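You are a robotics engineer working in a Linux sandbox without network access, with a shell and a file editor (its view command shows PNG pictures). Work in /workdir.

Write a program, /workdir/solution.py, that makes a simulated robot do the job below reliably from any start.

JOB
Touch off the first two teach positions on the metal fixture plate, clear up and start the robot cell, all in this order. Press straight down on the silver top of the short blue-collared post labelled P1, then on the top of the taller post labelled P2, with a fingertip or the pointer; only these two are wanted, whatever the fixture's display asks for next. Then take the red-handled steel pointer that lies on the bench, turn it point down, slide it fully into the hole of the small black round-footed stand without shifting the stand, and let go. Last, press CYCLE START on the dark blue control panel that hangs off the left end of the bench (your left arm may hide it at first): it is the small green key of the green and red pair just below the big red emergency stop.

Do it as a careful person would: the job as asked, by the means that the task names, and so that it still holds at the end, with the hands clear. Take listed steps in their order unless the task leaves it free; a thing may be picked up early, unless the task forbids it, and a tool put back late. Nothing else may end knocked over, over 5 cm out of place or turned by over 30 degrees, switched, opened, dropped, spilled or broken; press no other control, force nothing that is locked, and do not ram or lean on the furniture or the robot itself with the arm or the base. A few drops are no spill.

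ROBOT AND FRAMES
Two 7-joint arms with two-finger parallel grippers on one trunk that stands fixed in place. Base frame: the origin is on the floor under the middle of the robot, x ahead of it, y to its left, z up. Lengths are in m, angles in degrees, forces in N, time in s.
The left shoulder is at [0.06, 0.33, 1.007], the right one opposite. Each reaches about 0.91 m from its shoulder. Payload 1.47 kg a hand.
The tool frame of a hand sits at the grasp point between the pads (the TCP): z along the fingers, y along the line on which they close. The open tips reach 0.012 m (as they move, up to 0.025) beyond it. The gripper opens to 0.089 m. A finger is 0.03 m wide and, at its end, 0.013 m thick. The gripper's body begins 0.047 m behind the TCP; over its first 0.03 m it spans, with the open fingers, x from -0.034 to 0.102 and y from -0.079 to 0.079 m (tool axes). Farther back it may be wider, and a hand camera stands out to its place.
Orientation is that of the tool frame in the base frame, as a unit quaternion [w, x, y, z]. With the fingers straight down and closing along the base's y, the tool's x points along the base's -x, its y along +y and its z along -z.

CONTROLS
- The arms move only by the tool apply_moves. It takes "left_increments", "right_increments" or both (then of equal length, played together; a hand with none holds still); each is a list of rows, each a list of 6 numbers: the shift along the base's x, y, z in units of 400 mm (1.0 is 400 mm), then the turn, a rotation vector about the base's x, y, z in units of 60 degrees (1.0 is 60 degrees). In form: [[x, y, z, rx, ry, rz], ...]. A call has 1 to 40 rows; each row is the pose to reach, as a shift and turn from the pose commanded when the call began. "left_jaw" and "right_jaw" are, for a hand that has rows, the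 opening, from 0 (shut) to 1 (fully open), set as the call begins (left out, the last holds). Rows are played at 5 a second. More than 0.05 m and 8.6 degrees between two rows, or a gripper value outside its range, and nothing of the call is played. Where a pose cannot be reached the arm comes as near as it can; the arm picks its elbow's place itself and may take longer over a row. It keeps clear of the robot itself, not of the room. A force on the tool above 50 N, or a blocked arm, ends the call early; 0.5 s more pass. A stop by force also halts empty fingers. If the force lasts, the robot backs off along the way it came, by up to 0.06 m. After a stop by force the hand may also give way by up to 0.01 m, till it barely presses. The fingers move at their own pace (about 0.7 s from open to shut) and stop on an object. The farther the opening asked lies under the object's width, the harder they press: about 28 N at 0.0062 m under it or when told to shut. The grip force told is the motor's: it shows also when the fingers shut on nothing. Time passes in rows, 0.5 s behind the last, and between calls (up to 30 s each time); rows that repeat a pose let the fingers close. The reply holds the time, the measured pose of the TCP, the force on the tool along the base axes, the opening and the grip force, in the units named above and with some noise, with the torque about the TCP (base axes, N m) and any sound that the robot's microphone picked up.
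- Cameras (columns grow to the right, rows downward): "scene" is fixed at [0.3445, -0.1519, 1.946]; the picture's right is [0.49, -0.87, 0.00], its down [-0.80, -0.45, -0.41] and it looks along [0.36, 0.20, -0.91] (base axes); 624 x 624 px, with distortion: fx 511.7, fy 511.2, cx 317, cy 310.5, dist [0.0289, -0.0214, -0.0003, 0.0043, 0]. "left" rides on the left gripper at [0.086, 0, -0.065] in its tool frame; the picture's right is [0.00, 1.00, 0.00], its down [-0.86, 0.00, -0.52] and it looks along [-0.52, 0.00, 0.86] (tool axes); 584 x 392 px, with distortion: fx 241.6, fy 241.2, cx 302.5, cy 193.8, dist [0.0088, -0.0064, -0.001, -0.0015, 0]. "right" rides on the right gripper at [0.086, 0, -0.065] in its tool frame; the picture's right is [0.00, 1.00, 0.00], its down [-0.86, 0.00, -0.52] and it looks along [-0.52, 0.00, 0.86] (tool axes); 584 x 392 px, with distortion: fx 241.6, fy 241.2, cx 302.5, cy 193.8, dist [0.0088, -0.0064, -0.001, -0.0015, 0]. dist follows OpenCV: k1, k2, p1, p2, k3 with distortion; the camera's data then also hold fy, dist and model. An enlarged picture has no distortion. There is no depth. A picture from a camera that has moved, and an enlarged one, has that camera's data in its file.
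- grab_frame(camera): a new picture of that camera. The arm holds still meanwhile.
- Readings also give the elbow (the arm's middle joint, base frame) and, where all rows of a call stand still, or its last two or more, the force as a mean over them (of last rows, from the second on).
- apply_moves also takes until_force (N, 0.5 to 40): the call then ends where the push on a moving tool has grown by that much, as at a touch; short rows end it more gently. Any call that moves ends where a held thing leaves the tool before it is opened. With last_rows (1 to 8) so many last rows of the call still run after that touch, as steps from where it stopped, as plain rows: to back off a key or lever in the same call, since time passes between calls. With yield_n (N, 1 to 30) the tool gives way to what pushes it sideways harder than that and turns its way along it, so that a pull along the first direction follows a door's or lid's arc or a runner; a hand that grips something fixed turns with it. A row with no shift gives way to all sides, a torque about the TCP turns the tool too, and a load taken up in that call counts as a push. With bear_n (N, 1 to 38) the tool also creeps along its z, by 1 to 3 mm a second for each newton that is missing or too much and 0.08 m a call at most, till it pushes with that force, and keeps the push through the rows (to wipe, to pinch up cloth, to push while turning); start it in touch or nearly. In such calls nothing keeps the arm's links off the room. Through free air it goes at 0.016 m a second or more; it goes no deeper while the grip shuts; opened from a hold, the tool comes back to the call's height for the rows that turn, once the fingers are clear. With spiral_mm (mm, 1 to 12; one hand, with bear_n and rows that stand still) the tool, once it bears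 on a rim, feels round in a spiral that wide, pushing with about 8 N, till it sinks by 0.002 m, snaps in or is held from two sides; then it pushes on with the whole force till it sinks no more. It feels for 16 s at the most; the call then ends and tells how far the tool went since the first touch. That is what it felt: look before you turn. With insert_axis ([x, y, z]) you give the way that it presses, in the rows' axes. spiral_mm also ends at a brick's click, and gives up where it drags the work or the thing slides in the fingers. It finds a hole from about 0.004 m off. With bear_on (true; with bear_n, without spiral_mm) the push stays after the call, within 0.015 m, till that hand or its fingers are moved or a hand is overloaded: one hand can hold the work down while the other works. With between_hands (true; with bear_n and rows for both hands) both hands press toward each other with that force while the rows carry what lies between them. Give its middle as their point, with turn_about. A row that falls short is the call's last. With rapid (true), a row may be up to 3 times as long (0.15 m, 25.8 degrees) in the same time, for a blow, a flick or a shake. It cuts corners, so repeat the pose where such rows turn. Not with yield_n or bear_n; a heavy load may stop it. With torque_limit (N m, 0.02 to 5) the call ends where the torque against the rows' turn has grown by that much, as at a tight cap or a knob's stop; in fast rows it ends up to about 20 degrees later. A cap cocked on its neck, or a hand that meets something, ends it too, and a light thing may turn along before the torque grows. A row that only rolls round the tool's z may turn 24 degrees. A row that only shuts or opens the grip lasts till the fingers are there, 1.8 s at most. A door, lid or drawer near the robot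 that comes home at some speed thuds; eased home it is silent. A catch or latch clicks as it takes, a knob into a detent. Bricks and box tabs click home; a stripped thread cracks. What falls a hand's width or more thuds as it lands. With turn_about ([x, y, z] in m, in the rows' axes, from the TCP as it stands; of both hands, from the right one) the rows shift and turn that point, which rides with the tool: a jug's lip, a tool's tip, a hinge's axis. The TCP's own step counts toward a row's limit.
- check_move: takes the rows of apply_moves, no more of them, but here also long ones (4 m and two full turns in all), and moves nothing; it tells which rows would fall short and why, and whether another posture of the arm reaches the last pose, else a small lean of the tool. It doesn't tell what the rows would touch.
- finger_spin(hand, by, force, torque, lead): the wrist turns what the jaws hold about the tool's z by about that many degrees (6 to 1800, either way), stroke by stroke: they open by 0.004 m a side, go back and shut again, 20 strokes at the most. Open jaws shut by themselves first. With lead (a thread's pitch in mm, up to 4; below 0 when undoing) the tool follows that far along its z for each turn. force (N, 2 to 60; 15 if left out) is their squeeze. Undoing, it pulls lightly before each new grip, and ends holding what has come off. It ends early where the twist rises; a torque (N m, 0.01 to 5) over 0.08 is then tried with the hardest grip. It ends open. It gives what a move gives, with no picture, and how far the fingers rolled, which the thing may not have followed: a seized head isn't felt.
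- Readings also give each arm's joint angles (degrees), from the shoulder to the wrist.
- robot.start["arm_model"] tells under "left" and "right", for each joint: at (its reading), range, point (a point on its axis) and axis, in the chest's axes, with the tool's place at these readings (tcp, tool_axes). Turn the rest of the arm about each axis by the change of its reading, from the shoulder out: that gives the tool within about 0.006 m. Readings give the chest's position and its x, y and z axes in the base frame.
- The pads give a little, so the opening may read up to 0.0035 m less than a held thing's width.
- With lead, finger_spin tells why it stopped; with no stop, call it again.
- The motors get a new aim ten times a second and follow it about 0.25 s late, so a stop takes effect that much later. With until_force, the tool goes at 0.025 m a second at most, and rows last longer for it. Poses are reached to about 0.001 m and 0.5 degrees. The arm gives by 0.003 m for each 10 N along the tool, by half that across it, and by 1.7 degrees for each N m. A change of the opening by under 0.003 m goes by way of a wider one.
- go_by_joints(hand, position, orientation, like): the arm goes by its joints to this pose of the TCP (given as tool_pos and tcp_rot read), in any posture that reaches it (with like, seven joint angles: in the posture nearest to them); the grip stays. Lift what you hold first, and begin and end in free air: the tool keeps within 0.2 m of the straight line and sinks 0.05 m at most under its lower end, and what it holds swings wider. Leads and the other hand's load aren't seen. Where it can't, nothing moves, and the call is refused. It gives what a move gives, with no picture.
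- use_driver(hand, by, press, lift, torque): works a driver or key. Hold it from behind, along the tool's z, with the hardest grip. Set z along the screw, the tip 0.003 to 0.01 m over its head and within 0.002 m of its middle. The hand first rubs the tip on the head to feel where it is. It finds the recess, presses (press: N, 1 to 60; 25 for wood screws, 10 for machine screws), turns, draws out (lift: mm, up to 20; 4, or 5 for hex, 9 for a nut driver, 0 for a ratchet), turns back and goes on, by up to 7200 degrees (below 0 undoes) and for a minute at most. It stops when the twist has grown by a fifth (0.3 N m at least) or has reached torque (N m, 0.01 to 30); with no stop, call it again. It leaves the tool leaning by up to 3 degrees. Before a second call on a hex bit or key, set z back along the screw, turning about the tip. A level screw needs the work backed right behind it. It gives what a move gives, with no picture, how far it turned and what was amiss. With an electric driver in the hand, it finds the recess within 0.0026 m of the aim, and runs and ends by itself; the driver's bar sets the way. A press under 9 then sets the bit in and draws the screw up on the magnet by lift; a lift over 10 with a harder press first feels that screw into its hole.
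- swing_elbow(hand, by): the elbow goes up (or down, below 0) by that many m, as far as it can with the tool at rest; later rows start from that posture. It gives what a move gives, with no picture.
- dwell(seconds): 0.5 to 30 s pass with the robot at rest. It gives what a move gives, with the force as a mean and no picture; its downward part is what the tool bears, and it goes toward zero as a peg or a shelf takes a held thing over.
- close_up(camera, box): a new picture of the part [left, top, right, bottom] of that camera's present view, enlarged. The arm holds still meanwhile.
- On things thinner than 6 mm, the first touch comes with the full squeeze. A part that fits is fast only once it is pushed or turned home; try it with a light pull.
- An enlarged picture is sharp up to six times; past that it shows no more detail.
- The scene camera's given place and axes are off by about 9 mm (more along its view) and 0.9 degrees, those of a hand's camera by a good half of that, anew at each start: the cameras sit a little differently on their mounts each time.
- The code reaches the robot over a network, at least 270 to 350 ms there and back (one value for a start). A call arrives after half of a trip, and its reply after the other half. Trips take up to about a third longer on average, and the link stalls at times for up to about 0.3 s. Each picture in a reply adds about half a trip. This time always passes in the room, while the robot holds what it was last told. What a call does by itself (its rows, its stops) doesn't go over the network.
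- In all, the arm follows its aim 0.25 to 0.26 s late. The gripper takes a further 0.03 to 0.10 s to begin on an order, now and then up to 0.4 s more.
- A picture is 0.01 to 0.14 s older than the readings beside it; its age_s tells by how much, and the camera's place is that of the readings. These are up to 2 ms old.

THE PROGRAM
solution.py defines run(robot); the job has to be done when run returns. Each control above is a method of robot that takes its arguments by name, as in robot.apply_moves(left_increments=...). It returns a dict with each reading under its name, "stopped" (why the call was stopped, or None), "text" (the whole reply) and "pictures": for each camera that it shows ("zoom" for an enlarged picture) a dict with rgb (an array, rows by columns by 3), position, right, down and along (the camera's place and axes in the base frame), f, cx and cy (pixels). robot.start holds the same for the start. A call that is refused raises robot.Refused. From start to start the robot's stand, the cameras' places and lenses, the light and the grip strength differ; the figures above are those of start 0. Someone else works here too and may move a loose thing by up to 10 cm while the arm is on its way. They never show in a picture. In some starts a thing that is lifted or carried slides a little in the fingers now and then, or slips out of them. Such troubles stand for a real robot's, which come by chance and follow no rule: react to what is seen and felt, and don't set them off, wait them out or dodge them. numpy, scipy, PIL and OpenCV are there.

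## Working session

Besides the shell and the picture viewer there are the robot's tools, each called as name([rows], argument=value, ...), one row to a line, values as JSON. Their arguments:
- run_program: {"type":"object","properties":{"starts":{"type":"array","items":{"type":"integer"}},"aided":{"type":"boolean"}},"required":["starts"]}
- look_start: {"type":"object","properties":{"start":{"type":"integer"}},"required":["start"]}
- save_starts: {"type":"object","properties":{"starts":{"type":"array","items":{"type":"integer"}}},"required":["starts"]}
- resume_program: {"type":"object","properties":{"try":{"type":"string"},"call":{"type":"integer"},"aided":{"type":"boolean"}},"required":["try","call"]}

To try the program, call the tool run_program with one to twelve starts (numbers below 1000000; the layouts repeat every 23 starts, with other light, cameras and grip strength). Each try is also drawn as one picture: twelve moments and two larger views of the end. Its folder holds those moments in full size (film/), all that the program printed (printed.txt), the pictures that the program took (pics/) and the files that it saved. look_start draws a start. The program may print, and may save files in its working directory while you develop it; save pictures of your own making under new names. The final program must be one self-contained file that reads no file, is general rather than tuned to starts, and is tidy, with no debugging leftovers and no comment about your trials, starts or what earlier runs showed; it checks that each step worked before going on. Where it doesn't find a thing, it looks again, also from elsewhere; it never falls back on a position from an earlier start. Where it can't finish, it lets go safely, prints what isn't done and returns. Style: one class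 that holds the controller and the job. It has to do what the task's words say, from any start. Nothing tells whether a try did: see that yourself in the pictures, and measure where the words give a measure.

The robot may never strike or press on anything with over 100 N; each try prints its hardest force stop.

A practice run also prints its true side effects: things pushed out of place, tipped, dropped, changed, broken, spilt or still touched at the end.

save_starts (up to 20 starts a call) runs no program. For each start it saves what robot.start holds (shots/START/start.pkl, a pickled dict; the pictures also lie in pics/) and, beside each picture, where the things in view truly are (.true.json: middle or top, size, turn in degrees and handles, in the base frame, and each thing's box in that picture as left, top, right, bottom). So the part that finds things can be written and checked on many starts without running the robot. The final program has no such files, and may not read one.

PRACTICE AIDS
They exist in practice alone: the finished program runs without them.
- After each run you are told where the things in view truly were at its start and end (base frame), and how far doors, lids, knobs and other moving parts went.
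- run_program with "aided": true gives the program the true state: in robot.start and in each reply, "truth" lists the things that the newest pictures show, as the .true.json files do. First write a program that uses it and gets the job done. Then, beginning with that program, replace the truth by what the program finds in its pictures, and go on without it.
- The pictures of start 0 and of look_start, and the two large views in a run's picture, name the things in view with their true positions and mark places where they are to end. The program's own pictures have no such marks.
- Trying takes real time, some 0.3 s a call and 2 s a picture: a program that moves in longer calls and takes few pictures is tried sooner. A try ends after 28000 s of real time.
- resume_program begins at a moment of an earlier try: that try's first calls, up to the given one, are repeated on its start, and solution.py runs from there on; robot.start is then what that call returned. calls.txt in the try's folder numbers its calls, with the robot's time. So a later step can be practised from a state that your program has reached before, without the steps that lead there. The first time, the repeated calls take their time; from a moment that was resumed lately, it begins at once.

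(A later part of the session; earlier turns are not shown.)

View /workdir/dev/panel_check.png

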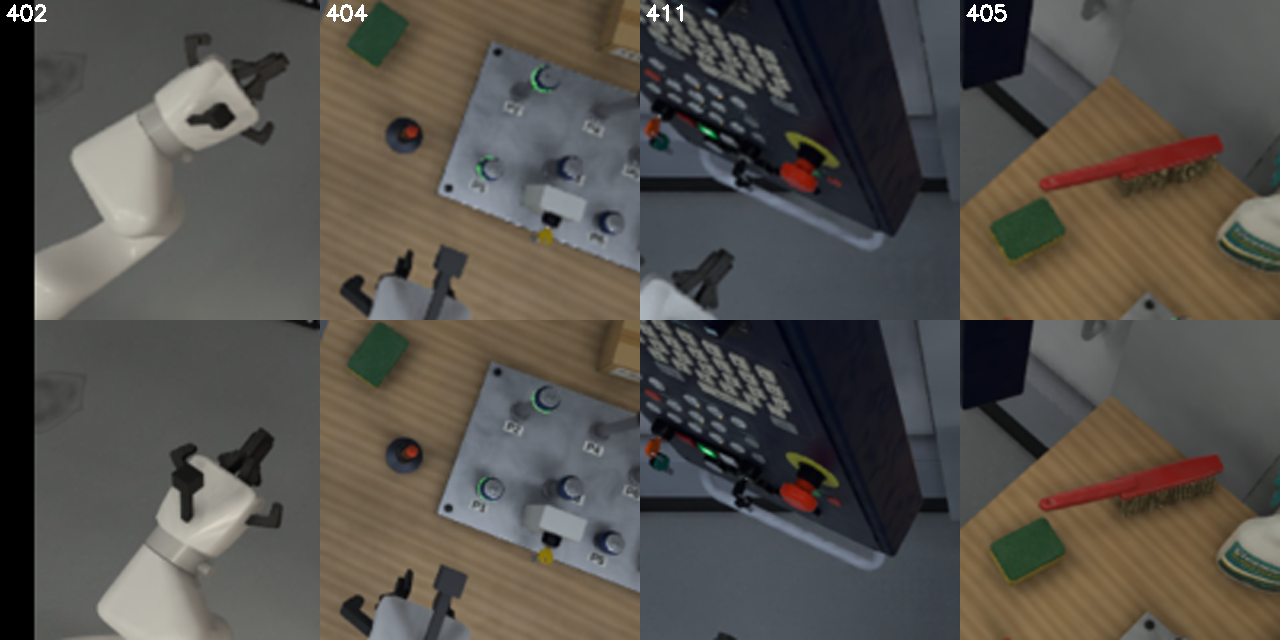

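```bash
cd /workdir && cp solution.py dev/final.py && md5sum solution.py runs/028_start402/solution.py && cat > solution.py <<'E'
def run(robot):
    print(robot.start.get('text', '')[:600])
    robot.grab_frame(camera='left')
E
```

```text
d4e2e60486a955499be8be7cde5a489c  solution.py
d4e2e60486a955499be8be7cde5a489c  runs/028_start402/solution.py
```

resume_program(try="028_start402", call=135)

```text
start 402: the program ran to its end; ended at 198 s after 1 calls; force stops 0; side effects: none; picture: runs/029_start402/film.png
truly, at the start (base frame, m): touch pad one middle [0.595, -0.24, 0.921], slid to -0.0 (shut 0.0, open 0.005); touch pad two middle [0.735, -0.25, 1.021], slid to -0.0 (shut 0.0, open 0.005); teach pointer middle [0.43, -0.243, 0.859], turned 0.0 degrees; pointer stand top [0.6, -0.1, 0.854], turned -90.0 degrees
truly, at the end (base frame, m): touch pad one middle [0.595, -0.24, 0.921], slid to -0.0 (shut 0.0, open 0.005); touch pad two middle [0.735, -0.25, 1.021], slid to -0.0 (shut 0.0, open 0.005); teach pointer middle [0.598, -0.098, 0.927], turned 60.0 degrees; pointer stand top [0.6, -0.1, 0.854], turned -90.0 degrees; cycle start key middle [0.83, 0.274, 1.118], slid to -0.0 (shut 0.0, open 0.002); setup key ring middle [0.834, 0.372, 1.089], turned to 0.0 degrees (shut 0.0, open 360.0); control emergency stop middle [0.795, 0.27, 1.192], slid to 0.0 (shut 0.0, open 0.006); black spare setup key middle [0.834, 0.372, 1.07], turned to -0.0 degrees (shut 0.0, open 80.0); setup key middle [0.849, 0.365, 1.1], turned -116.0 degrees; cycle stop key middle [0.818, 0.249, 1.118], slid to -0.0 (shut 0.0, open 0.002); setup key switch middle [0.861, 0.359, 1.1], turned to -0.0 degrees (shut 0.0, open 90.0); alarm off button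 middle [0.838, 0.299, 1.04], slid to -0.0 (shut 0.0, open 0.004); count zero key middle [0.858, 0.331, 1.15], slid to -0.0 (shut 0.0, open 0.002); lower out button middle [0.853, 0.33, 1.04], slid to -0.0 (shut 0.0, open 0.004); reset key middle [0.855, 0.325, 1.195], slid to -0.0 (shut 0.0, open 0.002); feed stop key middle [0.87, 0.356, 1.15], slid to -0.0 (shut 0.0, open 0.002)
truly, parts that move: touch pad one slides from 0 (shut) to 5 (open) mm: -0 at the start, -0 to 5 on the way, -0 at the end; touch pad two slides from 0 (shut) to 5 (open) mm: -0 at the start, -0 to 4.4 on the way, -0 at the end; control emergency stop slides from 0 (shut) to 6 (open) mm: 0 at the start, 0 to 0 on the way, 0 at the end; cycle stop key slides from 0 (shut) to 2 (open) mm: -0 at the start, -0 to -0 on the way, -0 at the end; del key slides from 0 (shut) to 2 (open) mm: -0 at the start, -0 to -0 on the way, -0 at the end; letter u key slides from 0 (shut) to 2 (open) mm: -0 at the start, -0 to -0 on the way, -0 at the end; = key slides from 0 (shut) to 2 (open) mm: -0 at the start, -0 to -0 on the way, -0 at the end; reset key slides from 0 (shut) to 2 (open) mm: -0 at the start, -0 to -0 on the way, -0 at the end
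time: 197.6
left_tool_pos: [0.6285, 0.3734, 1.1166]
left_tcp_rot: [0.096, 0.703, -0.098, 0.697]
left_contact_force: [-0.3, 0.3, -0.9]
left_mean force: [-0.27, -0.17, -0.23]
left_wrist_torque: [-0.01, 0.02, 0.0]
left_gripper_width: 0.0001
left_grasp_force: 22.7
left_joint angles: [91.2, -75.5, -72.9, 142.2, 21.3, -39.5, -88.5]
left_elbow: [0.1184, 0.6104, 1.0915]
right_tool_pos: [0.4211, -0.201, 1.1804]
right_tcp_rot: [0.002, 0.962, -0.001, 0.274]
right_contact_force: [-1.8, 0.1, 0.0]
right_mean force: [-0.07, 0.03, 0.14]
right_wrist_torque: [0.0, 0.02, -0.01]
right_gripper_width: 0.0351
right_
```

```bash
cd /workdir && cat > solution.py <<'E'
import numpy as np
from scipy.spatial.transform import Rotation
def run(robot):
    s = robot.start
    w, x, y, z = s['left_tcp_rot']
    R = Rotation.from_quat([x, y, z, w]).as_matrix()
    print('fingertip edge', np.round(np.array(s['left_tool_pos']) + R @ (0, 0.006, 0.0244), 4))
    print([l for l in s['text'].splitlines() if 'click' in l or 'stop' in l or 'touch' in l])
E
```

```text
(no output)
```

resume_program(try="028_start402", call=133)

```text
start 402: the program ran to its end; ended at 194 s after 0 calls; force stops 0; side effects: mk cycle start is still touched; picture: runs/030_start402/film.png
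truly, at the start (base frame, m): touch pad one middle [0.595, -0.24, 0.921], slid to -0.0 (shut 0.0, open 0.005); touch pad two middle [0.735, -0.25, 1.021], slid to -0.0 (shut 0.0, open 0.005); teach pointer middle [0.43, -0.243, 0.859], turned 0.0 degrees; pointer stand top [0.6, -0.1, 0.854], turned -90.0 degrees
truly, at the end (base frame, m): touch pad one middle [0.595, -0.24, 0.921], slid to -0.0 (shut 0.0, open 0.005); touch pad two middle [0.735, -0.25, 1.021], slid to -0.0 (shut 0.0, open 0.005); teach pointer middle [0.598, -0.098, 0.927], turned 60.0 degrees; pointer stand top [0.6, -0.1, 0.854], turned -90.0 degrees; cycle stop key middle [0.818, 0.249, 1.118], slid to -0.0 (shut 0.0, open 0.002); count zero key middle [0.858, 0.331, 1.15], slid to -0.0 (shut 0.0, open 0.002); control emergency stop middle [0.795, 0.27, 1.192], slid to 0.0 (shut 0.0, open 0.006); alarm off button middle [0.838, 0.299, 1.04], slid to -0.0 (shut 0.0, open 0.004); setup key middle [0.849, 0.365, 1.1], turned -116.0 degrees; setup key switch middle [0.861, 0.359, 1.1], turned to -0.0 degrees (shut 0.0, open 90.0); reset key middle [0.855, 0.325, 1.195], slid to -0.0 (shut 0.0, open 0.002); feed stop key middle [0.87, 0.356, 1.15], slid to -0.0 (shut 0.0, open 0.002); lower out button middle [0.853, 0.33, 1.04], slid to -0.0 (shut 0.0, open 0.004); black spare setup key middle [0.834, 0.372, 1.07], turned to -0.0 degrees (shut 0.0, open 80.0); call button middle [0.879, 0.383, 1.1], slid to -0.0 (shut 0.0, open 0.004); belt back button middle [0.868, 0.361, 1.04], slid to -0.0 (shut 0.0, open 0.004)
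truly, parts that move: touch pad one slides from 0 (shut) to 5 (open) mm: -0 at the start, -0 to 5 on the way, -0 at the end; touch pad two slides from 0 (shut) to 5 (open) mm: -0 at the start, -0 to 4.4 on the way, -0 at the end; control emergency stop slides from 0 (shut) to 6 (open) mm: 0 at the start, 0 to 0 on the way, 0 at the end; cycle stop key slides from 0 (shut) to 2 (open) mm: -0 at the start, -0 to -0 on the way, -0 at the end; del key slides from 0 (shut) to 2 (open) mm: -0 at the start, -0 to -0 on the way, -0 at the end; letter u key slides from 0 (shut) to 2 (open) mm: -0 at the start, -0 to -0 on the way, -0 at the end; = key slides from 0 (shut) to 2 (open) mm: -0 at the start, -0 to -0 on the way, -0 at the end; reset key slides from 0 (shut) to 2 (open) mm: -0 at the start, -0 to -0 on the way, -0 at the end
fingertip edge [0.8305 0.2743 1.117 ]
['a touch in row 14; it went on from row 20', 'heard: click']
```

resume_program(try="028_start404", call=154)

```text
start 404: the program ran to its end; ended at 234 s after 0 calls; force stops 0; side effects: mk cycle start is still touched; picture: runs/031_start404/film.png
truly, at the start (base frame, m): touch pad one middle [0.595, -0.29, 0.921], slid to -0.0 (shut 0.0, open 0.005); touch pad two middle [0.735, -0.3, 1.021], slid to -0.0 (shut 0.0, open 0.005); teach pointer middle [0.43, -0.293, 0.859], turned 0.0 degrees; pointer stand top [0.6, -0.15, 0.854], turned -90.0 degrees
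truly, at the end (base frame, m): touch pad one middle [0.595, -0.29, 0.921], slid to -0.0 (shut 0.0, open 0.005); touch pad two middle [0.735, -0.3, 1.021], slid to -0.0 (shut 0.0, open 0.005); teach pointer middle [0.602, -0.147, 0.926], turned 52.0 degrees; pointer stand top [0.6, -0.15, 0.854], turned -90.0 degrees; cycle stop key middle [0.818, 0.199, 1.118], slid to -0.0 (shut 0.0, open 0.002); count zero key middle [0.858, 0.281, 1.15], slid to -0.0 (shut 0.0, open 0.002); control emergency stop middle [0.795, 0.22, 1.192], slid to 0.0 (shut 0.0, open 0.006); alarm off button middle [0.838, 0.249, 1.04], slid to -0.0 (shut 0.0, open 0.004); setup key middle [0.849, 0.315, 1.1], turned -116.0 degrees; setup key switch middle [0.861, 0.309, 1.1], turned to -0.0 degrees (shut 0.0, open 90.0); reset key middle [0.855, 0.275, 1.195], slid to -0.0 (shut 0.0, open 0.002); feed stop key middle [0.87, 0.306, 1.15], slid to -0.0 (shut 0.0, open 0.002); lower out button middle [0.853, 0.28, 1.04], slid to -0.0 (shut 0.0, open 0.004); black spare setup key middle [0.834, 0.322, 1.07], turned to -0.0 degrees (shut 0.0, open 80.0); call button middle [0.879, 0.333, 1.1], slid to -0.0 (shut 0.0, open 0.004); belt back button middle [0.868, 0.311, 1.04], slid to -0.0 (shut 0.0, open 0.004)
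truly, parts that move: touch pad one slides from 0 (shut) to 5 (open) mm: -0 at the start, -0 to 5 on the way, -0 at the end; touch pad two slides from 0 (shut) to 5 (open) mm: -0 at the start, -0 to 5 on the way, -0 at the end; control emergency stop slides from 0 (shut) to 6 (open) mm: 0 at the start, 0 to 0 on the way, 0 at the end; cycle stop key slides from 0 (shut) to 2 (open) mm: -0 at the start, -0 to -0 on the way, -0 at the end; del key slides from 0 (shut) to 2 (open) mm: -0 at the start, -0 to -0 on the way, -0 at the end; = key slides from 0 (shut) to 2 (open) mm: -0 at the start, -0 to -0 on the way, -0 at the end; letter u key slides from 0 (shut) to 2 (open) mm: -0 at the start, -0 to -0 on the way, -0 at the end; black spare setup key turns from 0 (shut) to 80 (open) degrees: -0 at the start, -0 to -0 on the way, -0 at the end
fingertip edge [0.83   0.2233 1.1189]
['a touch in row 18; it went on from row 20', 'heard: click']
```

resume_program(try="028_start411", call=131)

```text
start 411: the program ran to its end; ended at 195 s after 0 calls; force stops 0; side effects: mk cycle start is still touched; picture: runs/032_start411/film.png
truly, at the start (base frame, m): touch pad one middle [0.595, -0.24, 0.921], slid to -0.0 (shut 0.0, open 0.005); touch pad two middle [0.735, -0.25, 1.021], slid to -0.0 (shut 0.0, open 0.005); teach pointer middle [0.43, -0.243, 0.859], turned 0.0 degrees; pointer stand top [0.6, -0.1, 0.854], turned -90.0 degrees
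truly, at the end (base frame, m): touch pad one middle [0.595, -0.24, 0.921], slid to -0.0 (shut 0.0, open 0.005); touch pad two middle [0.735, -0.25, 1.021], slid to -0.0 (shut 0.0, open 0.005); teach pointer middle [0.597, -0.099, 0.926], turned 61.0 degrees; pointer stand top [0.6, -0.1, 0.854], turned -90.0 degrees; cycle stop key middle [0.818, 0.249, 1.118], slid to -0.0 (shut 0.0, open 0.002); count zero key middle [0.858, 0.331, 1.15], slid to -0.0 (shut 0.0, open 0.002); control emergency stop middle [0.795, 0.27, 1.192], slid to 0.0 (shut 0.0, open 0.006); alarm off button middle [0.838, 0.299, 1.04], slid to -0.0 (shut 0.0, open 0.004); setup key middle [0.849, 0.365, 1.1], turned -116.0 degrees; setup key switch middle [0.861, 0.359, 1.1], turned to -0.0 degrees (shut 0.0, open 90.0); reset key middle [0.855, 0.325, 1.195], slid to -0.0 (shut 0.0, open 0.002); feed stop key middle [0.87, 0.356, 1.15], slid to -0.0 (shut 0.0, open 0.002); lower out button middle [0.853, 0.33, 1.04], slid to -0.0 (shut 0.0, open 0.004); black spare setup key middle [0.834, 0.372, 1.07], turned to -0.0 degrees (shut 0.0, open 80.0); call button middle [0.879, 0.383, 1.1], slid to -0.0 (shut 0.0, open 0.004); belt back button middle [0.868, 0.361, 1.04], slid to -0.0 (shut 0.0, open 0.004)
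truly, parts that move: touch pad one slides from 0 (shut) to 5 (open) mm: -0 at the start, -0 to 5 on the way, -0 at the end; touch pad two slides from 0 (shut) to 5 (open) mm: -0 at the start, -0 to 4.4 on the way, -0 at the end; control emergency stop slides from 0 (shut) to 6 (open) mm: 0 at the start, 0 to 0 on the way, 0 at the end; cycle stop key slides from 0 (shut) to 2 (open) mm: -0 at the start, -0 to -0 on the way, -0 at the end; del key slides from 0 (shut) to 2 (open) mm: -0 at the start, -0 to -0 on the way, -0 at the end; letter u key slides from 0 (shut) to 2 (open) mm: -0 at the start, -0 to -0 on the way, -0 at the end; = key slides from 0 (shut) to 2 (open) mm: -0 at the start, -0 to -0 on the way, -0 at the end; reset key slides from 0 (shut) to 2 (open) mm: -0 at the start, -0 to -0 on the way, -0 at the end
fingertip edge [0.8296 0.2725 1.1181]
['a touch in row 15; it went on from row 19', 'heard: click']
```

```bash
cd /workdir && cp dev/final.py solution.py && md5sum solution.py dev/main.py runs/028_start411/solution.py
```

```text
d4e2e60486a955499be8be7cde5a489c  solution.py
d4e2e60486a955499be8be7cde5a489c  dev/main.py
d4e2e60486a955499be8be7cde5a489c  runs/028_start411/solution.py
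```

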